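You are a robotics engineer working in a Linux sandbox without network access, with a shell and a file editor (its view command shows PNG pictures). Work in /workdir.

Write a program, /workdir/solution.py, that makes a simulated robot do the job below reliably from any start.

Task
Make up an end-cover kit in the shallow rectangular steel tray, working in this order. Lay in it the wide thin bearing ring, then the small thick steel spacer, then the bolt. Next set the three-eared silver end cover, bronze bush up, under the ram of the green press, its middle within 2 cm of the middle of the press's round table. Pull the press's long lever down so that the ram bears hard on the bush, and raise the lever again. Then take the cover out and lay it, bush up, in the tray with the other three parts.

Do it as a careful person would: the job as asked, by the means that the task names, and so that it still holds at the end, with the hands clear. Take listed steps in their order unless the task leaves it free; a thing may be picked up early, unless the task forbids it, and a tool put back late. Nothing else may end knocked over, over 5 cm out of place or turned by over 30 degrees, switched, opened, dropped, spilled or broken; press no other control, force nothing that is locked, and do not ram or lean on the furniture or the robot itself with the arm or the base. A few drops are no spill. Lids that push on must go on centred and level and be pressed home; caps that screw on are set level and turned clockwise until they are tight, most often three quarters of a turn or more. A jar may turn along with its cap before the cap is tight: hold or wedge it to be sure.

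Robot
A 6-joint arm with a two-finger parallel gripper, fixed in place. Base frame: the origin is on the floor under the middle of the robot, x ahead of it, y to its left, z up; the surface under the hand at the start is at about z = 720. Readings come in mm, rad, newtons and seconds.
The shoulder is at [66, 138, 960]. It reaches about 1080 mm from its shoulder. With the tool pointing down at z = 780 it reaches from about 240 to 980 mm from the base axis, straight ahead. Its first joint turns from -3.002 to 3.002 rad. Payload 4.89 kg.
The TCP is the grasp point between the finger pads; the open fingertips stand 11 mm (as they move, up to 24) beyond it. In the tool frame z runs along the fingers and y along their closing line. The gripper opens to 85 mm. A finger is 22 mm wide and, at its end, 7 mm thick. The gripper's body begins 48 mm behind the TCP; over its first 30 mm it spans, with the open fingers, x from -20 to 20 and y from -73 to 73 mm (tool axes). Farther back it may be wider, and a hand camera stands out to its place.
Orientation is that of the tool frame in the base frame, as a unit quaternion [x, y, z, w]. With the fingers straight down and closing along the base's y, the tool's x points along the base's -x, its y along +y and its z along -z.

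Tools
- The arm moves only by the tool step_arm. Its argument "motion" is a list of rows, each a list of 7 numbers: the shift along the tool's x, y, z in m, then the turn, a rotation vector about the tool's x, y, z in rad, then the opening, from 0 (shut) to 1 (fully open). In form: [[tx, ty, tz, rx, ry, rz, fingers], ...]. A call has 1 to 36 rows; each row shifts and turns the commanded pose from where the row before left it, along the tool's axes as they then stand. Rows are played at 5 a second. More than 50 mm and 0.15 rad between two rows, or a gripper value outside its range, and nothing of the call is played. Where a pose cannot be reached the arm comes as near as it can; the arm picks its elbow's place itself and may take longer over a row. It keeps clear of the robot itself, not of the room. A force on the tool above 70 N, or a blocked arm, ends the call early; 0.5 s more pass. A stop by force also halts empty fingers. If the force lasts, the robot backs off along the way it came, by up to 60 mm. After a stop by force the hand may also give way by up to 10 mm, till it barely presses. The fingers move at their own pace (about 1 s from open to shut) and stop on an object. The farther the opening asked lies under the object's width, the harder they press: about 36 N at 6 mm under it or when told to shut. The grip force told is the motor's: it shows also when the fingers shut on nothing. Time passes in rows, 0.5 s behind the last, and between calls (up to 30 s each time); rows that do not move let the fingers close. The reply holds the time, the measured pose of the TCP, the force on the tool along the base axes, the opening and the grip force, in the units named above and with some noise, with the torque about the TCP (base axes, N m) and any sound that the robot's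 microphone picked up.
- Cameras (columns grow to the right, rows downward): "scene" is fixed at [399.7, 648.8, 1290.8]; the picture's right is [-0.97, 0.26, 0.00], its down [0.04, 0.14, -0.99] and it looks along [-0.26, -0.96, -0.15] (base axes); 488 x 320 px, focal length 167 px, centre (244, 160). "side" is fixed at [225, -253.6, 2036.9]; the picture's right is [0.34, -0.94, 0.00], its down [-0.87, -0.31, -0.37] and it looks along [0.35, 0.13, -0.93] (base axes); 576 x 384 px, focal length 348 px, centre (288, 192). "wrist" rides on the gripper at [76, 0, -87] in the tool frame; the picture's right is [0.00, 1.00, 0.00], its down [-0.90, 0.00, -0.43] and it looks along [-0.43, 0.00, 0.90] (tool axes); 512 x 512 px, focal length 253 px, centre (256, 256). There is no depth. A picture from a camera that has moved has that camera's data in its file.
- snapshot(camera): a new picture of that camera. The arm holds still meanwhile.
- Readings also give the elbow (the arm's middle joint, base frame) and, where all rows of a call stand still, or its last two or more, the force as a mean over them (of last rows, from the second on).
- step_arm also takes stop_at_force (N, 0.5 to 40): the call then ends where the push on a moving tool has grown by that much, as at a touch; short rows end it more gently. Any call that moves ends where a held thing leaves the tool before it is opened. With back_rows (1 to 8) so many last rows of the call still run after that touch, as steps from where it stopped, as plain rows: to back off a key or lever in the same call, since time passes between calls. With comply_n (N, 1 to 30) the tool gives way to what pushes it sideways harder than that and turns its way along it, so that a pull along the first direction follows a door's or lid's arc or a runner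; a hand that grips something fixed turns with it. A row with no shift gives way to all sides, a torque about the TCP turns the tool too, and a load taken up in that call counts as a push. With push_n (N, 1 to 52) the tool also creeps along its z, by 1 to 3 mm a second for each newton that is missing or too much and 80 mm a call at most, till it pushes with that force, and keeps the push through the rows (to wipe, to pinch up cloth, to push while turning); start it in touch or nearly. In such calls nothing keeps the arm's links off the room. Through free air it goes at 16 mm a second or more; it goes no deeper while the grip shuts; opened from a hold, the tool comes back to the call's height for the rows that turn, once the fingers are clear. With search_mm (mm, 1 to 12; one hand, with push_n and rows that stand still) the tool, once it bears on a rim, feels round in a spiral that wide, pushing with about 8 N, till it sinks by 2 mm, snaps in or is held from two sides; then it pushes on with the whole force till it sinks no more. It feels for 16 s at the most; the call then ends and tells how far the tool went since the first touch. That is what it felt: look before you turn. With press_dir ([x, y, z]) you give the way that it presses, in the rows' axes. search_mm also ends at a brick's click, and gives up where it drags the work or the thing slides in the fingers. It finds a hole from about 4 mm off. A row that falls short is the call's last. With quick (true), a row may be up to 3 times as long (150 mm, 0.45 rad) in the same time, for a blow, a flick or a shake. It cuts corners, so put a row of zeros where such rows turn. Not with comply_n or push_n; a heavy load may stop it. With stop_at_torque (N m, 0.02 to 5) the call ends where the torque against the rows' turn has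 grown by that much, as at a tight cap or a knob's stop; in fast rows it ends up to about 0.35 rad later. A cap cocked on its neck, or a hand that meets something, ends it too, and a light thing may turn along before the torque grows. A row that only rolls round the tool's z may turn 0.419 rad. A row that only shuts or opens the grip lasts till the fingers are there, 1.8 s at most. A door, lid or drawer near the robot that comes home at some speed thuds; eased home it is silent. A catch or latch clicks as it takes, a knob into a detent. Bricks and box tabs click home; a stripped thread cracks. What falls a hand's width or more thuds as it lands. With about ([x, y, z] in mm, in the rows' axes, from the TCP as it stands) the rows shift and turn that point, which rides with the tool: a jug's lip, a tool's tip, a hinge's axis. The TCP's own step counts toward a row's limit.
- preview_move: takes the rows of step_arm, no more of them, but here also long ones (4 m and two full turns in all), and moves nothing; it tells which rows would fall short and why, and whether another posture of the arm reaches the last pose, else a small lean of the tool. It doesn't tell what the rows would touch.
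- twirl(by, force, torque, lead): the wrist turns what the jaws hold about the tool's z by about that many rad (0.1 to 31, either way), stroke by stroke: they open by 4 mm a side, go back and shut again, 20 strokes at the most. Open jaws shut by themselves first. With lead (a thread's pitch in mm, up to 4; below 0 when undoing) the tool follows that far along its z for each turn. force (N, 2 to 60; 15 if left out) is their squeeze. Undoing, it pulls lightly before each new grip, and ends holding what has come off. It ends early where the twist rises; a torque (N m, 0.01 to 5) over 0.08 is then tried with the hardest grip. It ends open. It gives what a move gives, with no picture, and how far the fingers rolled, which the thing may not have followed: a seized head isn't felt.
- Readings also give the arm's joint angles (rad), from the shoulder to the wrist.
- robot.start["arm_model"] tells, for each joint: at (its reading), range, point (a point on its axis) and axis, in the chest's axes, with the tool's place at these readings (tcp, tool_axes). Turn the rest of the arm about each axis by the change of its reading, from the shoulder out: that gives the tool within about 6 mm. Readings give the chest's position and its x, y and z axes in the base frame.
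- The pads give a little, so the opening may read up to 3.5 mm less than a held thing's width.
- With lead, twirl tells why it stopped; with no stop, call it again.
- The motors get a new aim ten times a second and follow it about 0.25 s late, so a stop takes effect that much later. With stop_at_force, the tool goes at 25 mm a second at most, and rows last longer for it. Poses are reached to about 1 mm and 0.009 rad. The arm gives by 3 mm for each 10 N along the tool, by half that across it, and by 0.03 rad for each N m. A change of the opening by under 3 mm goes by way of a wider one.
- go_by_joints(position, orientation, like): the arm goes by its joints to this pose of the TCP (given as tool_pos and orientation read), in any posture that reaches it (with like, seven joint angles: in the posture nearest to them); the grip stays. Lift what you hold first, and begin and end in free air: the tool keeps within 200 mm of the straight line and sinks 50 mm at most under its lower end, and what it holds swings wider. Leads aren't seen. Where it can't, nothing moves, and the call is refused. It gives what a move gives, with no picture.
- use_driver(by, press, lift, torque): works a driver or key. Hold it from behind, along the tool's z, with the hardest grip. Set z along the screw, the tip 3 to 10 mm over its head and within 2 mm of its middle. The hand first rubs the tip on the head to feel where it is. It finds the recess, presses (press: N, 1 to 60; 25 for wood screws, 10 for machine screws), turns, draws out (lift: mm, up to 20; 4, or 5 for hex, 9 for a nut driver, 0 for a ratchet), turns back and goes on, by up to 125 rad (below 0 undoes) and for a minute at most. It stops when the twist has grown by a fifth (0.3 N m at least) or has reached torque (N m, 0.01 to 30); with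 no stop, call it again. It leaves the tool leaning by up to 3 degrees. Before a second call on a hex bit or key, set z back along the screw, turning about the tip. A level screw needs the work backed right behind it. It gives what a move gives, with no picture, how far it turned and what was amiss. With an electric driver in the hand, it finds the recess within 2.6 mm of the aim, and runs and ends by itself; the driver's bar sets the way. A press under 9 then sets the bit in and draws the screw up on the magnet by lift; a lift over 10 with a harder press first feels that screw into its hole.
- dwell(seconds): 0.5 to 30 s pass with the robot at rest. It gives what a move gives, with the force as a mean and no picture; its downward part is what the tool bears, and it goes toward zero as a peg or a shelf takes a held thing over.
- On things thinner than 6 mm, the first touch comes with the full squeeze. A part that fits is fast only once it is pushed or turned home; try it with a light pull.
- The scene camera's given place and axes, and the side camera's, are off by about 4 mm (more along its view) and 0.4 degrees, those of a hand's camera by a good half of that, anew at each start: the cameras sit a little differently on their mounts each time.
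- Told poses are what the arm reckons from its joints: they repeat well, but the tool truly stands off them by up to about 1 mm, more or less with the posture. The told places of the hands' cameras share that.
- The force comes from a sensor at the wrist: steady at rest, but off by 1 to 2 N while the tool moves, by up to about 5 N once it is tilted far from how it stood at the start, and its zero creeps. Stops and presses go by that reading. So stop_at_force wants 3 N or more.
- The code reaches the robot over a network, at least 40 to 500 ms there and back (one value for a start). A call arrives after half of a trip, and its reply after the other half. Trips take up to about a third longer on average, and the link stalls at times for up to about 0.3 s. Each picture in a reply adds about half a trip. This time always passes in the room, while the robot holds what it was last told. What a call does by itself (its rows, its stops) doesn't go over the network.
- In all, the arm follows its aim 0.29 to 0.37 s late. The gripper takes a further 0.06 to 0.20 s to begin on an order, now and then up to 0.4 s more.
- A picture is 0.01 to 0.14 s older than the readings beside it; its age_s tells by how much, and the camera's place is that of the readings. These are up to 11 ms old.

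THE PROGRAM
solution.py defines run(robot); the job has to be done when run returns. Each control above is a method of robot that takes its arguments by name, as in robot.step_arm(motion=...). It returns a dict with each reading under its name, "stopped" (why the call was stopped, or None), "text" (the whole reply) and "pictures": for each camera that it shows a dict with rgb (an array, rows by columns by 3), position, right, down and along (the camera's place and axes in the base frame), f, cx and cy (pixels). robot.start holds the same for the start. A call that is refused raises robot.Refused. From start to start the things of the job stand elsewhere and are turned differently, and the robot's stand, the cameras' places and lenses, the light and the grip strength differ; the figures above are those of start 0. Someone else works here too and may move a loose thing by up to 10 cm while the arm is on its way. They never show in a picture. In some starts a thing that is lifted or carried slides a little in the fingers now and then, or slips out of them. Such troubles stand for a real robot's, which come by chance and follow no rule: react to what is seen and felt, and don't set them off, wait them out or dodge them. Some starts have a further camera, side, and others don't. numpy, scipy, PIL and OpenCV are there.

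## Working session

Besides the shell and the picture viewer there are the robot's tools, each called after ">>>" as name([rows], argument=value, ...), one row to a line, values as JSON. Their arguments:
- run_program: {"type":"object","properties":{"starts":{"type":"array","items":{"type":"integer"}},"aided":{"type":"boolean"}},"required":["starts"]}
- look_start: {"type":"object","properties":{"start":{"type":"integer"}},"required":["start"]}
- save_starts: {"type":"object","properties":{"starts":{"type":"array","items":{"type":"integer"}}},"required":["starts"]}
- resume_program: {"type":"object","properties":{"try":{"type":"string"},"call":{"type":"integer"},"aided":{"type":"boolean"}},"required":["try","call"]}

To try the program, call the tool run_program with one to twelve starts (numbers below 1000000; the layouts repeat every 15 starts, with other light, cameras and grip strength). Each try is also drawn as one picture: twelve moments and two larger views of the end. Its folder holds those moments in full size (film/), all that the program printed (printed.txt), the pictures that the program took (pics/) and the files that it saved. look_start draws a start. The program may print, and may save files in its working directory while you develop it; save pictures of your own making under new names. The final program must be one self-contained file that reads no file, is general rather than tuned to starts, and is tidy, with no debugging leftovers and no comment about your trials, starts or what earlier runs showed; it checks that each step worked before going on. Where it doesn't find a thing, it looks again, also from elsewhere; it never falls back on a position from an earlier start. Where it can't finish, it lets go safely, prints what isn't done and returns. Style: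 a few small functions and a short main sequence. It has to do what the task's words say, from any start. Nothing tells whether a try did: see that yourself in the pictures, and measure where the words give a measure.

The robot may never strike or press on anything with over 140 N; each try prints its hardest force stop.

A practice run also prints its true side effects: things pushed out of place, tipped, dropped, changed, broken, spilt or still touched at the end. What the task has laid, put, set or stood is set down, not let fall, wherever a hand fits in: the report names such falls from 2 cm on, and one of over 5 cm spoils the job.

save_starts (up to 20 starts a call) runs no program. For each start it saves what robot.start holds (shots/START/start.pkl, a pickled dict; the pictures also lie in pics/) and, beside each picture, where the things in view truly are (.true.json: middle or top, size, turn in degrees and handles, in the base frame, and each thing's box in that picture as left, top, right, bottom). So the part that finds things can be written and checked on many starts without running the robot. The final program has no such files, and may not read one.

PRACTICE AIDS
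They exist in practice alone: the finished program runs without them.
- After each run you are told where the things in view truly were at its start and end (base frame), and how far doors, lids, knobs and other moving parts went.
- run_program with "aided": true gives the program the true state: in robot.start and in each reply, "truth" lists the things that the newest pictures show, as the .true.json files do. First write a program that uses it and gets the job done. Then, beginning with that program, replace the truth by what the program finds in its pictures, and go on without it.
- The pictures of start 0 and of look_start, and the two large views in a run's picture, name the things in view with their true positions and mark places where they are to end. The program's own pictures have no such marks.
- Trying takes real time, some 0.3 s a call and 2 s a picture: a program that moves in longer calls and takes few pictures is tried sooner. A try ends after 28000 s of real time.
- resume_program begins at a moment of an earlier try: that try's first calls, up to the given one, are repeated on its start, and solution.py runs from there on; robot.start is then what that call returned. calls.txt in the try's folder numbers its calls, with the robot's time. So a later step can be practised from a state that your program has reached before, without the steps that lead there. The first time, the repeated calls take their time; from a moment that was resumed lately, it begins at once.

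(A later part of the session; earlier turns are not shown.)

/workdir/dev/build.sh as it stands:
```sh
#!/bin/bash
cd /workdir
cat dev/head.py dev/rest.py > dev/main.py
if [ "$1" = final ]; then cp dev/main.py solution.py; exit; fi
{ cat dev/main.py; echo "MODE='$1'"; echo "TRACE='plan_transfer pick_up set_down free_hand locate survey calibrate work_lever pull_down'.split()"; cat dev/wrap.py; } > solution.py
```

```bash
cd /workdir && sed -n 1,330p dev/rest.py
```

```text
Hold = namedtuple("Hold", "name width tool")  # a part, its width between the pads, the tool's frame in the part's


class Cell:
    """Moves the robot and keeps what is known about the bench."""

    def __init__(self, robot):
        self.robot, self.reading = robot, robot.start
        self.tool, self.opening, self.hold = self.measured(), FULLY_OPEN, None
        self.at, self.shapes, self.set_down = {}, dict(SHAPES), set()
        self.fallen, self.misses = {}, []  # where parts slipped out, and where reaching for one was in vain
        self.camera_error, self.rng = np.zeros(3), np.random.default_rng(0)
        self.overview = [self.view_of(robot.start)]

    def measured(self):
        tool = shift(*self.reading["tool_pos"])
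        tool[:3, :3] = Rotation.from_quat(self.reading["orientation"]).as_matrix()
        return tool

    @property
    def width(self):
        return min(self.reading["gripper_width"], FULLY_OPEN)

    def hand(self):
        """Balls that cover the hand and what it holds."""
        if not self.hold:
            return hand_balls(self.width)
        rim = [mark[:2] + (9,) for mark in circle(SHAPES[self.hold.name].radius - 9, 0)[::3]]
        load = inward(self.hold.tool, np.array(rim + [(0, 0, 20)]))
        return np.vstack([hand_balls(self.width), [(*point, 11, 4) for point in load]])

    def lever(self, angle):
        return self.at[PRESS] @ LEVER_PIVOT @ turn("y", LEVER_LEAN - np.asarray(angle))

    def solids(self, *without):
        solids = [STAND] + [(frame, SHAPES[name].blocks) for name, frame in self.at.items() if name not in without]
        if PRESS in self.at and PRESS not in without:
            solids += [(self.at[PRESS], FITTINGS), (self.lever(0), LEVER_BLOCKS)]
        return solids

    def rows(self, frames, step):
        rows = []
        for last, frame in zip([self.tool, *frames], frames):
            change = np.linalg.inv(last) @ frame
            way, spin = origin(change), Rotation.from_matrix(change[:3, :3]).as_rotvec()
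            count = int(max(1, np.ceil(np.linalg.norm(way) / step), np.ceil(np.linalg.norm(spin) / 0.14)))
            for k in range(count):
                ahead = Rotation.from_rotvec(-spin * k / count).apply(way / count / 1000)
                rows.append([*ahead.tolist(), *(spin / count).tolist(), self.opening / FULLY_OPEN])
        return rows

    def play(self, frames, step=45.0, **guard):
        """Moves through the tool frames; tells whether it got to the end."""
        rows = self.rows(frames, step)
        for first in range(0, len(rows), 36):
            try:
                self.reading = self.robot.step_arm(motion=rows[first:first + 36], **guard)
            except self.robot.Refused as refusal:
                self.tool = self.measured()
                raise Trouble(f"a move was refused ({refusal})") from None
            if self.hold and self.width < 0.7 * self.hold.width - 3:
                self.let_go()
            if self.reading["stopped"] or "out of reach" in self.reading["text"]:
                self.tool = self.measured()
                return False
        self.tool = frames[-1]
        return True

    def let_go(self):
        """Notes that the part is no longer held; it is taken to lie under the hand."""
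        part = self.measured() @ np.linalg.inv(self.hold.tool)
        below = shift(*origin(part)[:2], BENCH) @ turn("z", yaw_of(part))
        self.at[self.hold.name] = self.fallen[self.hold.name] = below
        self.hold = None

    def fingers(self, opening):
        self.opening = float(min(opening, FULLY_OPEN))
        self.play([self.tool])
        return self.width

    def back_out(self, frames, step=10.0):
        """Goes back along the frames, from wherever it is among them, to the first."""
        for _ in range(3):
            nearest = np.linalg.norm(origin(np.array(frames)) - origin(self.tool), axis=-1).argmin()
            if self.play(frames[max(nearest - 1, 0)::-1], step):
                return

    def toll(self, tools):
        """A part is carried low, level and over the bare bench, so that it comes to no harm if it slips."""
        if not self.hold:
            return 1.0
        parts = tools @ np.linalg.inv(self.hold.tool)
        below = origin(parts) * (1, 1, 0) + (0, 0, BENCH)
        beside = nearest_gaps(below, self.solids()) - SHAPES[self.hold.name].radius
        outside = gaps(below, self.at[PRESS], [(-420, 300, -370, 1200, 0, 0, 0)])
        tilt = np.degrees(np.arccos(parts[..., 2, 2].clip(-1, 1)))
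        drop = np.maximum(origin(parts)[..., 2] - BENCH, 45)
        return drop / 45 * (2 + tilt / 10 + np.maximum(35 - beside, 0) / 3 + outside / 12)

    def travel(self, goal):
        """Goes through free air, and brings the commanded pose in line with the measured one."""
        frames = [self.tool, *route(self.tool, goal, self.hand(), self.solids(), self.toll, self.rng)]
        hold, arrived = self.hold, self.play(frames[1:])
        if hold is not self.hold:
            raise Trouble(f"the {hold.name} slipped out of the fingers")
        if not arrived:
            self.back_out(frames, 45.0)
            raise Trouble("the arm was stopped on its way")
        error = np.linalg.inv(self.tool) @ self.measured()
        if Rotation.from_matrix(error[:3, :3]).magnitude() > 0.012:
            self.tool = self.measured()
        elif np.linalg.norm(origin(error)) > 1.3:
            self.tool = self.tool @ shift(*origin(error))

    def view_of(self, reply):
        balls = self.hand()
        return View(reply["pictures"]["wrist"], self.camera_error, outward(self.measured(), balls[:, :3]), balls[:, 3])

    def snapshot(self):
        return self.view_of(self.robot.snapshot(camera="wrist"))

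    def look_at(self, target, distance, unlike=()):
        """A view of a point from about that far, steep and unhindered, and unlike the given views."""
        far, heading, slant, roll = grid((1, 1.2, 1.5), np.arange(0, 360, 20), (8, 20, 32, 44, 52), (0, 90, 180, 270))
        eyes = shift(*target) @ pointing(heading, slant) @ shift(z=-far * distance) @ turn("z", roll) @ turn("y", -7)
        tools = eyes @ np.linalg.inv(CAMERA)
        q = joints_for(tools)
        patch = target + np.array(circle(18, 5)[::6] + circle(42, 5)[::4])[:, None, :3]
        sight = patch + np.linspace(0.1, 0.9, 24)[:, None, None, None] * (origin(eyes)[::4] - patch)
        hidden = (nearest_gaps(sight, self.solids(*PARTS, TRAY)).min(0) < 6).mean(0).repeat(4)
        cost = slant / 25 + 3 * far + 10 * hidden + 0.4 * np.linalg.norm(q - joints_for(self.tool), axis=-1)
        for view in unlike:
            cost += 1.5 * eyes[:, :3, 1] @ view.frame[:3, 1] + 6 * np.maximum(eyes[:, :3, 2] @ view.frame[:3, 2], 0.8)
        high_enough = origin(tools)[:, 2] > BENCH + (60 if PRESS in self.at else 590)
        cost[~high_enough | (clearance(q, hand_balls(FULLY_OPEN), self.solids(), 15.0) < 1)] = np.inf
        for _ in range(3):
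            if np.isfinite(cost.min()):
                try:
                    self.travel(tools[cost.argmin()])
                    return self.snapshot()
                except Trouble as trouble:
                    print(f"Looking from elsewhere, as {trouble}.")
                    cost[np.linalg.norm(q - q[cost.argmin()], axis=-1) < 1] = np.inf
        raise Trouble("there is no place to look from")


# ------------------------------------------------------------------ looking for things
def in_tray(cell, frame):
    return TRAY in cell.at and (abs(inward(cell.at[TRAY], origin(frame))[:2]) < TRAY_INSIDE).all()


def in_press(cell, frame):
    return origin(frame)[2] > BENCH + PRESS_TABLE / 2 and apart(frame, cell.at[PRESS]) < 100


def on_its_rim(frame):
    return frame[2, 2] < 0.1


def floor_under(cell, name, frame):
    return TRAY_FLOOR if name in PARTS and in_tray(cell, frame) else 0.0


def restings(cell, name, near, radius):
    """The ways that a thing may rest around near: its shape, its frame in that shape's, and how high
    above the floor. A part may lie or lean on other things where it fell, and roll anywhere on its rim."""
    shape, levels, tilts = cell.shapes[name], {0}, ()
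    if name in PARTS and apart(shift(*near), cell.at[PRESS]) < radius + 100:
        levels |= {PRESS_BASE, PRESS_TABLE}
    if name in cell.fallen:
        fell_here = apart(shift(*near), cell.fallen[name]) + radius < 330
        levels |= {17, 24, PRESS_BASE} if fell_here else set()
        tilts = [tilt for tilt in TUMBLES[name] if fell_here or tilt == 90]
    return [(shape, np.eye(4), level) for level in levels] + [(*tipped(shape, tilt), 0) for tilt in tilts]


def may_rest(cell, name, pose, places):
    """Which of the places would bear a thing in that pose, and have room for it."""
    if name == PRESS:
        return np.linalg.norm(places[:, :2], axis=-1) < 1200
    solids = cell.solids(name, *PARTS if name == TRAY else ())
    bearers = [solid for solid in solids if name in cell.fallen or solid[1] is not FITTINGS]
    borne = nearest_gaps(places, bearers + [(cell.at[PRESS], BENCH_TOP)]) <= TRAY_FLOOR
    gap = nearest_gaps(places + (0, 0, 8), solids)
    return borne & (gap > 3 if pose[2, 2] == 1 else gap > 16 if on_its_rim(pose) else gap < SHAPES[name].radius - 3)


def trust(cell, frame):
    """An odd way of resting counts for less, and for less still each time that it has come to nothing."""
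    if frame[2, 2] == 1 and (origin(frame)[2] <= BENCH + TRAY_FLOOR or in_press(cell, frame)):
        return 1.0
    misses = sum(np.linalg.norm((origin(frame) - origin(miss)) / (30, 30, 4)) < 1 for miss in cell.misses)
    return (1.15 if on_its_rim(frame) else 0.88) * 0.9**misses


def spot(cell, name, views, near, radius, shun=()):
    """Where a thing shows best in the views, on a free place around near, and how well."""
    def allowed(places):
        fresh = [np.linalg.norm((places - origin(place))[:, :2], axis=-1) > 40 for place in shun]
        return np.all([may_rest(cell, name, pose, places), *fresh], 0)

    found, floor = [], floor_under(cell, name, shift(*near))
    for shape, pose, level in restings(cell, name, near, radius):
        frame, fit = find(shape, views, np.array([*near[:2], BENCH + (level or floor)]), radius, allowed)
        frame[2, 3] = BENCH + (level or floor_under(cell, name, frame))
        found.append((frame @ pose, fit * trust(cell, frame @ pose)))
    frame, fit = max(found, key=lambda result: result[1])
    if name in cell.at and SHAPES[name].period == 180 and frame[:2, 0] @ cell.at[name][:2, 0] < 0:
        frame = frame @ turn("z", 180)
    return frame, fit


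def survey(cell, lap):
    """New views of the whole bench, from other places on each lap."""
    if PRESS not in cell.at:
        headings = np.array([(0, -50), (50, 100), (-100, 0)][lap % 3]) + 9 * lap
        targets, distance = outward(turn("z", headings), np.array([(650.0, 0, BENCH)]))[:, 0], 800
    else:
        middles = np.array([(-280, -170, 0), (-280, 130, 0), (-280, 430, 0), (80, 210, 0)])
        targets, distance = outward(cell.at[PRESS], middles + (40 * lap, -50 * lap, 0)), 400 - 40 * lap
    return [cell.look_at(target, distance, cell.overview[-1:] * bool(lap)) for target in targets]


def guesses(cell, name):
    """Places worth a close look, with the fit to ask for there: where the thing was last or where it
    fell, then what ever new surveys suggest."""
    if name in cell.at:
        yield cell.at[name], SHAPES[name].sure * (0.85 if name in cell.fallen else 1)
    for lap in range(4):
        if name in cell.fallen:
            yield cell.fallen[name], SHAPES[name].sure * (0.85 - 0.04 * lap)
        if lap or name in cell.at:
            cell.overview = survey(cell, lap)
        middle = (0, 0, BENCH) if name == PRESS else outward(cell.at[PRESS], np.array([(-60.0, 100, 0)]))[0]
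        tried = []
        for _ in range(3):
            frame, fit = spot(cell, name, cell.overview, middle, 1200 if name == PRESS else 560, tried)
            if fit < SHAPES[name].sure / 2:
                break
            tried.append(frame)
            yield frame, SHAPES[name].sure * (1 - 0.07 * lap)


def locate(cell, name, looks=1):
    """Finds a thing, and makes sure of it in the middle of that many close views."""
    distance = 170 + 1.3 * SHAPES[name].radius if PRESS in cell.at else 720
    looks = 2 if name in cell.fallen else looks
    for guess, needed in guesses(cell, name):
        views = []
        while len(views) < looks + 2:
            views.append(cell.look_at(origin(guess) + (0, 0, 15), distance, views))
            frame, fit = spot(cell, name, views[-looks:], origin(guess), 130)
            as_expected = name in cell.set_down and apart(frame, cell.at[name]) < 6
            if fit >= needed * (0.7 if as_expected else 1) and apart(frame, guess) < 30 and len(views) >= looks:
                cell.at[name] = frame
                return frame
            if fit >= 0.7 * needed:
                guess = frame
            elif len(views) > looks:
                break
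    raise Trouble(f"the {name} was not found")


def calibrate(cell):
    """Works out how the camera really sits, from four views of the cover."""
    for _ in range(3):
        middle = origin(locate(cell, COVER))
        views, lhs, rhs = [], [], []
        for _ in range(4):
            view = cell.look_at(middle + (0, 0, FLUSH), 210, views)
            views.append(view)
            seen = origin(spot(cell, COVER, [view], middle, 15)[0]) + (0, 0, FLUSH)
            ray = (seen - origin(view.frame)) / np.linalg.norm(seen - origin(view.frame))
            across = np.eye(3) - np.outer(ray, ray)
            lhs.append(across @ np.hstack([np.eye(3), -view.frame[:3, :2]]))
            rhs.append(across @ (seen - middle - (0, 0, FLUSH)))
        lhs, rhs = np.vstack(lhs), np.concatenate(rhs)
        fix = np.linalg.solve(lhs.T @ lhs + np.diag([0, 0, 0.5, 0.03, 0.03]), lhs.T @ rhs)
        if abs(lhs @ fix - rhs).max() < 2.5:
            cell.camera_error = cell.camera_error + (fix[3], fix[4], 0)
            return


def take_stock(cell):
    locate(cell, PRESS)
    cell.overview = survey(cell, 0)
    calibrate(cell)
    locate(cell, PRESS, looks=3)
    for name in (TRAY, BOLT, SPACER, RING):
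        locate(cell, name)


# ------------------------------------------------------------------ planning a transfer
# A grip has a width, and a frame in the part's that lies level with the pads' lowest corner. The
# first of a part's grips is the usual one; the others are for when it lies close to something.
Grip = namedtuple("Grip", "width frame")
GRIPS = {RING: [Grip(68, shift(z=2.5))] + [Grip(11, shift(0, wall, 2.5)) for wall in (28.3, -28.3)],
         SPACER: [Grip(42, shift(z=2.5)), Grip(42, shift(z=8.0))],
         BOLT: [Grip(10, shift(z=2.0))] + [Grip(58, shift(0, aside, 2.0) @ turn("z", 90)) for aside in (0, 6, -6)],
         COVER: [Grip(53, shift(z=10.0))]}
TILTS, HEADINGS, PRESS_HEADINGS = np.arange(-40, 51, 10), np.arange(0, 360, 15), np.arange(-40, 41, 10)
ROOMY, TIGHT = (22, 0.0), (12, -2.5)  # how much wider than the part the fingers open, and the slack


def tool_for(grip, tilt):
    """The tool's frame in the part's."""
    lean = np.radians(tilt)
    rise = 11 * abs(np.sin(lean)) + 10 * np.cos(lean)
    return grip.frame @ shift(z=rise) @ pointing(0.0, tilt) @ shift(z=10 - finger_tip(grip.width))


def way_in(cell, frame):
    """The shifts, from outside to none, by which the hand comes to a part at this frame."""
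    if in_press(cell, frame):
        steps = np.array([(-165, 0, 15), (-80, 0, 12), (-40, 0, 12), (0, 0, 12), (0, 0, 0)])
        return shift(*(steps @ cell.at[PRESS][:3, :3].T).T)
    return shift(z=np.array([45, 32, 14, 0]))


def spine(name, frames):
    """Points along the middle of a part at these frames, and how far the part stands out from them."""
    x0, x1, _, half, _, _, rounding = SHAPES[name].blocks[0]
    return outward(frames, np.array([(x0, 0, 5), (0, 0, 5), (x1, 0, 5)])), rounding + half


def rate(cell, solids, frames, tools, opening, slack=0.0, free=3.0):
    """How good it is to hold a part at frames[place, heading] with each of the tool frames: 0 where
    it is unsafe, else more than 1. free is the room that the part itself has there."""
    hand, poses = hand_balls(min(opening, FULLY_OPEN)), frames[:, :, None] @ tools
    q = joints_for(way_in(cell, frames[0, 0])[:, None, None, None] @ poses)
```

```bash
cd /workdir && sed -n 331,720p dev/rest.py
```

```text
    room = np.minimum(free, 3.0)[..., None] * ((q > JOINT_LOW) & (q < JOINT_HIGH)).all((0, -1))
    for posture in q[::-1]:
        good = room >= 1
        room[good] = np.minimum(room[good], clearance(posture[good], hand, solids, slack))
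    awkward = 0.6 * np.arccos(-poses[..., 2, 2]) + 0.3 * abs(q[-1, ..., 4] - np.pi / 2) + 0.08 * abs(q[-1, ..., 5])
    return np.where(room < 1, 0, room + 1.5 - awkward)


def spread(frame, xs, ys, headings=HEADINGS):
    """Frames [place, heading] on a grid in the given frame."""
    return frame @ shift(*grid(xs, ys))[:, None] @ turn("z", headings)


def room_left(cell, name, places):
    """The room that the cover would have around it in the tray, with the part at each of the places."""
    grip, (points, thickness) = GRIPS[COVER][0], spine(name, places)
    last, rating = tray_places(cell, COVER, tool_for(grip, TILTS), grip.width, name)
    gap = np.linalg.norm(points[..., None, :2] - origin(last)[:, 0, :2], axis=-1).min(-2) - thickness
    return np.minimum(gap - SHAPES[COVER].radius, 8 * rating.max((1, 2)) - 10).max(-1)


def tray_places(cell, name, tools, width, *without):
    """Places in the tray; if it is crowded, the roomiest will do. Room is kept for the cover, and the
    far side is filled first, so that the later parts need not pass over the earlier ones."""
    spans = [np.linspace(-half, half, int(half / 3) + 1) for half in TRAY_INSIDE - spine(name, np.eye(4))[1] - 8]
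    places = spread(cell.at[TRAY] @ shift(z=TRAY_FLOOR), *spans)
    (points, thickness), solids = spine(name, places), cell.solids(name, *without)
    free = (nearest_gaps(points, solids).min(-1) - thickness) / 4
    rating = rate(cell, solids, places, tools, width + 12, free=free + max(0, 1.5 - free.max()))
    if rating.any() and name != COVER and COVER not in cell.set_down:
        left = room_left(cell, name, places)[..., None]
        rating = (rating > 0) * np.maximum(rating - (left[rating.any(-1)].max() - left) / 5, 1)
    depth = inward(cell.at[PRESS], origin(places))[..., :1] * (-1 if name == COVER else 1)
    return places, rating * (1 + (depth - depth.min()) / 1000)


def press_places(cell, name, tools, width):
    places = spread(cell.at[PRESS] @ shift(z=PRESS_TABLE), [-2], [0], PRESS_HEADINGS)
    return places, rate(cell, cell.solids(name), places, tools, width + 12)


def bench_places(cell, name, tools, width):
    places = spread(cell.at[PRESS], np.arange(-380, -180, 45), np.arange(-130, 320, 55))
    free = (nearest_gaps(origin(places), cell.solids(name)) - SHAPES[name].radius) / 25
    nearness = 1 - apart(places[:, :1, None], cell.tool) / 4000
    return places, rate(cell, cell.solids(name), places, tools, width + 22, free=free) * nearness


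def grips_in_reach(cell, name):
    """The ways to take a part, best first: its frames, their ratings, tool frames, width and opening."""
    frame = cell.at[name]
    picks = spread(frame, [0], [0], (0, 180) if SHAPES[name].period else HEADINGS)
    if in_press(cell, frame):
        picks = spread(frame, [0], [0], yaw_of(cell.at[PRESS]) - yaw_of(frame) + PRESS_HEADINGS)
    if on_its_rim(frame):
        picks = np.hstack([picks, picks @ shift(z=SHAPES[name].blocks[0][5]) @ turn("x", 180)])
    for spare, slack in (ROOMY, TIGHT):
        for grip in GRIPS[name]:
            tools = tool_for(grip, TILTS)
            taking = rate(cell, cell.solids(name), picks, tools, grip.width + spare, slack)[0]
            if taking.any():
                yield picks[0], taking, tools, grip.width, grip.width + spare


def plan_transfer(cell, name, destination):
    """How to hold a part, how far to open for it, and the frames to take it from and to set it at: that
    is a free place on the bench if no one grip serves both where it lies and where it is to go."""
    usual = GRIPS[name][0]
    if not destination(cell, name, tool_for(usual, TILTS), usual.width)[1].any():
        raise Trouble(f"there is no room for the {name}")
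    for picks, taking, tools, width, opening in grips_in_reach(cell, name):
        places, setting = destination(cell, name, tools, width)
        both = np.minimum(taking.max(0), setting)
        if both.max() < max(1, min(taking.max(), setting.max(), 3.5) - 1):
            onward = setting.max((0, 1)) if setting.any() else 1.0
            places, setting = bench_places(cell, name, tools, width)
            later = np.minimum(setting, onward).max((1, 2), keepdims=True)
            both = np.minimum(np.minimum(taking.max(0), setting), later)
        if both.max() >= 1:
            place, heading, tilt = np.unravel_index((both + 0.1 * setting).argmax(), both.shape)
            return Hold(name, width, tools[tilt]), opening, picks[taking[:, tilt].argmax()], places[place, heading]
    raise Trouble(f"there is no safe way to move the {name}")


# ------------------------------------------------------------------ taking and setting down
def feel_down(cell, way, beyond):
    """Follows the way in gently, and that much deeper; tells how far short of its end the hand stopped."""
    if cell.play(way[1:-1], 5, stop_at_force=7):
        cell.play([shift(z=-beyond) @ way[-1]], 1.5, stop_at_force=4.5)
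    x, y, z = origin(cell.measured()) - origin(way[-1])
    return np.linalg.norm([x, y, max(z, 0)])


def pick_up(cell, hold, opening, frame):
    name, way = hold.name, way_in(cell, frame) @ frame @ hold.tool
    cell.fingers(opening)
    cell.travel(way[0])
    try:
        if not in_press(cell, frame) and name not in cell.fallen:
            cell.play(way[1:2], 5, stop_at_force=7)
            seen, fit = spot(cell, name, [cell.snapshot()], origin(frame), 30)
            if fit < 0.6 * SHAPES[name].sure or apart(seen, frame) > 12:
                raise Trouble(f"the {name} is no longer where it was")
        perched = name in cell.fallen and origin(frame)[2] > BENCH + TRAY_FLOOR and not in_press(cell, frame)
        if feel_down(cell, way, 10 if perched else 0) > 8:
            raise Trouble(f"the fingers met something on the way to the {name}")
        if not -7 < cell.fingers(0) - hold.width < 5:
            cell.fingers(opening)
            raise Trouble(f"the {name} was not between the fingers")
        cell.hold, cell.misses = hold, []
        cell.set_down.discard(name)
        del cell.at[name]
    finally:
        cell.back_out(way)
    if not cell.hold:
        raise Trouble(f"the {name} slipped out of the fingers")


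def set_down(cell, frame, tolerance=14):
    hold, way = cell.hold, way_in(cell, frame) @ frame @ cell.hold.tool
    cell.travel(way[0])
    try:
        short = feel_down(cell, way, 6)
        if not cell.hold:
            raise Trouble(f"the {hold.name} slipped out of the fingers")
        if short > tolerance:
            raise Trouble(f"the {hold.name} met something on the way down")
        cell.at[hold.name], cell.hold = frame, None
        cell.set_down.add(hold.name)
        cell.fallen.pop(hold.name, None)
        cell.fingers(hold.width + 12)
    finally:
        cell.back_out(way)


def free_hand(cell):
    """Sets down whatever the hand still holds: on a free place of the bench, or else right where it is."""
    for _ in range(3):
        if cell.hold:
            places, rating = bench_places(cell, cell.hold.name, cell.hold.tool[None], cell.hold.width)
            try:
                set_down(cell, places[np.unravel_index(rating.argmax(), rating.shape)[:2]], 40)
            except Trouble as trouble:
                print(f"While freeing the hand: {trouble}.")
    if cell.hold:
        above, width = cell.tool, cell.hold.width
        cell.play([shift(z=BENCH - origin(above)[2]) @ above], 3, stop_at_force=5)
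        if cell.hold:
            cell.let_go()
        cell.fingers(width + 12)
        cell.play([above], 10)


def bring(cell, name, destination, arrived):
    """Moves a part until it has been set down, and is seen, where it is to be."""
    cell.misses = []
    for _ in range(16):
        if arrived(cell, name) and name in cell.set_down:
            return
        if len(cell.misses) > 5:
            break
        cell.misses.append(cell.at[name])
        try:
            hold, opening, source, target = plan_transfer(cell, name, destination)
            pick_up(cell, hold, opening, source)
            set_down(cell, target)
        except Trouble as trouble:
            print(f"Trying again: {trouble}.")
            free_hand(cell)
    raise Trouble(f"the {name} could not be brought to its place")


def lies_in_tray(cell, name):
    """Looks at the tray, at what has been laid in it, and at the part."""
    laid = {part: np.linalg.inv(cell.at[TRAY]) @ cell.at[part] for part in PARTS if in_tray(cell, cell.at[part])}
    tray = locate(cell, TRAY)
    cell.at.update({part: tray @ frame for part, frame in laid.items()})
    frame = locate(cell, name)
    points, thickness = spine(name, frame)
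    return in_tray(cell, frame) and nearest_gaps(points, cell.solids(name)).min() > thickness - 6


def stands_under_ram(cell, name):
    frame = locate(cell, name)
    return in_press(cell, frame) and apart(frame, cell.at[PRESS]) < 9


def lay_in_tray(cell, name):
    try:
        bring(cell, name, tray_places, lies_in_tray)
    except Trouble as trouble:
        if not in_tray(cell, cell.at[name]):
            raise
        print(f"The {name} is left as it fell into the tray, as {trouble}.")


def check_kit(cell):
    for name in PARTS:
        if not in_tray(cell, locate(cell, name)):
            lay_in_tray(cell, name)


# ------------------------------------------------------------------ the lever
FREE_TRAVEL, BUSH_MET, BUSH_HOME, LEVER_END = 68.0, 95.0, 105.0, 114.5  # angles of the lever
HARD_PUSH, HARDEST_PUSH = 46.0, 60.0
LOOSE_GRIP = HANDLE_WIDTH + 8


def round_handle(cell, angle, opening, heading, swing, tilt, flip):
    """Tool frames with the fingers round the handle from the side, the one that pulls close to it. The
    hand starts out turned by swing, for a longer reach."""
    lever = cell.lever(angle)
    z = (cell.at[PRESS] @ pointing(heading + swing * np.clip(1 - angle / FREE_TRAVEL, 0, 1), tilt))[..., :3, 2]
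    y = np.cross(z, lever[..., :3, 2]) * np.asarray(flip)[..., None]
    y /= np.linalg.norm(y, axis=-1, keepdims=True)
    tool = np.tile(np.eye(4), y.shape[:-1] + (1, 1))
    tool[..., :3, :] = np.stack(np.broadcast_arrays(np.cross(y, z), y, z, origin(lever @ shift(z=HANDLE_RADIUS))), -1)
    return tool @ shift(0, flip * (opening - LOOSE_GRIP) / 2, 22 - finger_tip(opening))


def plan_stroke(cell):
    """The hand's frame as a function of the lever's angle and the opening: clear over the whole stroke,
    and with the pad as square to the load as can be."""
    ways = grid(np.arange(-80, -39, 5), (0, 15, 30), np.arange(40, 91, 10), (-1, 1))
    hand, solids = hand_balls(FULLY_OPEN), cell.solids()
    room = [clearance(joints_for(round_handle(cell, 0, LOOSE_GRIP, *ways) @ shift(z=-90)), hand, solids)]
    for angle in range(-3, 126, 8):
        for opening in (LOOSE_GRIP, FULLY_OPEN)[:2 if angle > 0 else 1]:
            q = joints_for(round_handle(cell, angle, opening, *ways))
            room += [clearance(q, hand_balls(opening), solids[:-1] + [(cell.lever(angle), LEVER_BLOCKS[:1])]),
                     clearance(q, BODY_BALLS, [(cell.lever(angle), LEVER_BLOCKS)])]
    room = np.min(room, 0)
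    square = abs(round_handle(cell, BUSH_HOME, FULLY_OPEN, *ways)[:, :3, 1] @ cell.lever(BUSH_HOME)[:3, 0])
    k = np.argmax(np.minimum(room, 2.5) + 8 * square - ways[1] / 100 - 9 * (room < 1))
    if room[k] < 1:
        raise Trouble("the lever is out of reach")
    return lambda angle, opening=LOOSE_GRIP: round_handle(cell, angle, opening, *(way[k] for way in ways))


def handle_is_there(cell):
    width = cell.fingers(HANDLE_WIDTH - 10)
    cell.fingers(FULLY_OPEN)
    return abs(width - HANDLE_WIDTH) < 7


def pull_down(cell, hand_at):
    """Pulls until the ram bears hard; tells whether it pressed the bush home. The fingers stay against
    their open stop, where the handle cannot force them."""
    aim, angle, push, met = FREE_TRAVEL, 0.0, 0.0, False
    moving = cell.play(hand_at(np.linspace(0, aim, 25), FULLY_OPEN), 20)
    while moving and max(angle, aim - 8) < LEVER_END and push < (HARD_PUSH if angle > BUSH_HOME else HARDEST_PUSH):
        aim += np.clip((HARD_PUSH + 8 - push) / 13, 0.5, 3.0)
        moving = cell.play([hand_at(aim, FULLY_OPEN)], 5)
        angle, push = lever_angle(cell, hand_at), cell.lever(aim)[:3, 0] @ cell.reading["force"]
        met |= push > 14 and angle < BUSH_MET
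    if met and angle > BUSH_HOME:
        cell.shapes[COVER] = SHAPES[COVER]._replace(marks=cover_marks(FLUSH))
    return cell.shapes[COVER] is not SHAPES[COVER] and push >= HARD_PUSH and BUSH_HOME < angle < LEVER_END


def lever_angle(cell, hand_at):
    """The lever's angle while the open hand bears on its handle."""
    angles = np.arange(0, 125, 0.25)
    off = np.linalg.norm(origin(hand_at(angles, FULLY_OPEN)) - origin(cell.measured()), axis=-1)
    return angles[off.argmin()] - np.degrees((cell.width - FULLY_OPEN + LOOSE_GRIP - HANDLE_WIDTH) / 2 / HANDLE_RADIUS)


def raise_lever(cell, hand_at):
    cell.play([hand_at(lever_angle(cell, hand_at))], 10)
    cell.fingers(LOOSE_GRIP)
    cell.back_out(hand_at(np.arange(2, 131, 3)), 20)
    cell.play(hand_at(np.arange(1.5, -3.5, -0.5)), 5, stop_at_force=6)
    cell.play([hand_at(0)], 10)
    if not handle_is_there(cell):
        raise Trouble("the lever did not come up with the hand")


def work_lever(cell):
    """One stroke down and up; tells whether it pressed the bush."""
    hand_at = plan_stroke(cell)
    cell.fingers(FULLY_OPEN)
    cell.travel(hand_at(0) @ shift(z=-90))
    try:
        if not (cell.play([hand_at(0)], 5, stop_at_force=8) and handle_is_there(cell)):
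            return False
        pressed = pull_down(cell, hand_at)
        raise_lever(cell, hand_at)
        return pressed
    finally:
        cell.play([cell.tool @ shift(z=-90)], 20)


def press_bush(cell):
    for _ in range(3):
        bring(cell, COVER, press_places, stands_under_ram)
        if work_lever(cell):
            return
        print("Trying again: the ram was not felt to push the bush home.")
        locate(cell, PRESS, looks=3)
    raise Trouble("the bush could not be pressed")


# ------------------------------------------------------------------ the job
STEPS = [("find the things", take_stock),
         ("lay the ring in the tray", lay_in_tray, RING),
         ("lay the spacer in the tray", lay_in_tray, SPACER),
         ("lay the bolt in the tray", lay_in_tray, BOLT),
         ("press the cover's bush and raise the lever", press_bush),
         ("lay the cover in the tray", lay_in_tray, COVER),
         ("see that all four parts are in the tray", check_kit)]


def run(robot):
    cell = Cell(robot)
    for done, (_, step, *parts) in enumerate(STEPS):
        try:
            step(cell, *parts)
        except Trouble as trouble:
            print(f"Stopped, as {trouble}. Not done: {'; '.join(what for what, *_ in STEPS[done:])}.")
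            return
    print("The kit is made up.")
```

```bash
cd /workdir && export OMP_NUM_THREADS=1 OPENBLAS_NUM_THREADS=1; (timeout 560 python dev/fuzz.py /tmp/new.py noise 0 22 > /tmp/fz1.txt 2>&1 &) ; timeout 560 python dev/fuzz.py /tmp/new.py mix 100 120 > /tmp/fz2.txt 2>&1; sleep 5; cat /tmp/fz1.txt /tmp/fz2.txt
```

```text
0 L 0 tray [184. 191.] 87 room [4.9] plans 5 34s OK 
1 L 1 tray [175. 163.] 88 room [4.9] plans 5 30s OK 
2 L 2 tray [131. 200.] -98 room [6.] plans 5 31s OK 
3 L 3 tray [122. 180.] -90 room [10.5] plans 5 23s OK 
4 L 4 tray [109. 180.] -90 room [7.3] plans 5 33s OK 
5 L 5 tray [122. 167.] 81 room [6.9] plans 5 30s OK 
6 L 6 tray [109. 180.] -90 room [5.] plans 5 30s OK 
7 L 7 tray [174. 164.] -105 room [7.2] plans 5 31s OK 
8 L 8 tray [182. 204.] 48 room [9.2] plans 5 24s OK 
9 L 9 tray [169. 172.] -99 room [10.1] plans 5 25s OK 
10 L 10 tray [150. 214.] -58 room [11.7] plans 5 38s OK 
11 L 11 tray [-66. 174.] 90 room [8.1] plans 5 45s OK 
12 L 12 tray [156. 177.] -109 room [9.2] plans 5 28s OK 
13 L 13 tray [129. 199.] -94 room [4.9] plans 5 30s OK 
14 L 14 tray [110. 202.] 86 room [7.9] plans 5 35s OK 
15 L 0 tray [184. 191.] 87 room [15.8] plans 5 26s OK 
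16 L 1 tray [175. 163.] 88 room [7.7] plans 5 24s OK 
17 L 2 tray [131. 200.] -98 room [11.7] plans 5 24s OK 
18 L 3 tray [122. 180.] -90 room [2.7] plans 5 18s OK 
100 L 10 tray [ 95. 196.] -82 room [6.6] plans 5 37s OK 
101 L 11 tray [119. 169.] -89 room [13.8] plans 5 36s OK 
102 L 12 tray [147. 190.] -110 room [9.2] plans 5 32s OK 
103 L 13 tray [167. 195.] -72 room [12.9] plans 5 25s OK 
104 L 14 tray [130. 188.] -90 room [10.5] plans 5 32s OK 
105 L 0 tray [171. 179.] 89 room [13.2] plans 5 27s OK 
106 L 1 tray [-89. 191.] 88 room [6.6] plans 5 42s OK 
107 L 2 tray [151. 173.] -112 room [10.8] plans 5 28s OK 
108 L 3 tray [-29. 197.] 76 room [10.9] plans 5 41s OK 
109 L 4 tray [121. 197.] -105 room [11.7] plans 5 31s OK 
110 L 5 tray [125. 182.] -90 room [11.8] plans 5 31s OK 
111 L 6 tray [176. 201.] -100 room [14.] plans 5 27s OK 
112 L 7 tray [149. 186.] -96 room [6.4] plans 5 29s OK 
113 L 8 tray [157. 205.] -82 room [11.] plans 5 28s OK 
114 L 9 tray [127. 183.] -95 room [11.5] plans 5 28s OK 
115 L 10 tray [123. 192.] -106 room [7.] plans 5 29s OK 
116 L 11 tray [108. 222.] 92 room [4.1] plans 5 30s OK 
117 L 12 tray [166. 164.] -91 room [8.4] plans 5 24s OK 
```

```bash
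cd /workdir && pkill -f fuzz.py; bash dev/build.sh final && cp solution.py dev/final_v3.py && awk 'length>120{print FILENAME": "FNR": "length}' solution.py; python -m pyflakes solution.py 2>&1 | head; python -c "
import ast;ast.parse(open('solution.py').read());print('parsed')"; grep -n "open(\|pickle\|truth\|start0\|seed\|TODO\|debug" solution.py; python -c "
for n in (31208,44173,50120,60841,77102,88008,91354,120455,130731,140592,160089,170500,180071,190349,200100): print(n,n%15)"; ls
```

```text
python3.13: No module named pyflakes
parsed
31208 8
44173 13
50120 5
60841 1
77102 2
88008 3
91354 4
120455 5
130731 6
140592 12
160089 9
170500 10
180071 11
190349 14
200100 0
dev
pics
runs
shots
solution.py
start0
```

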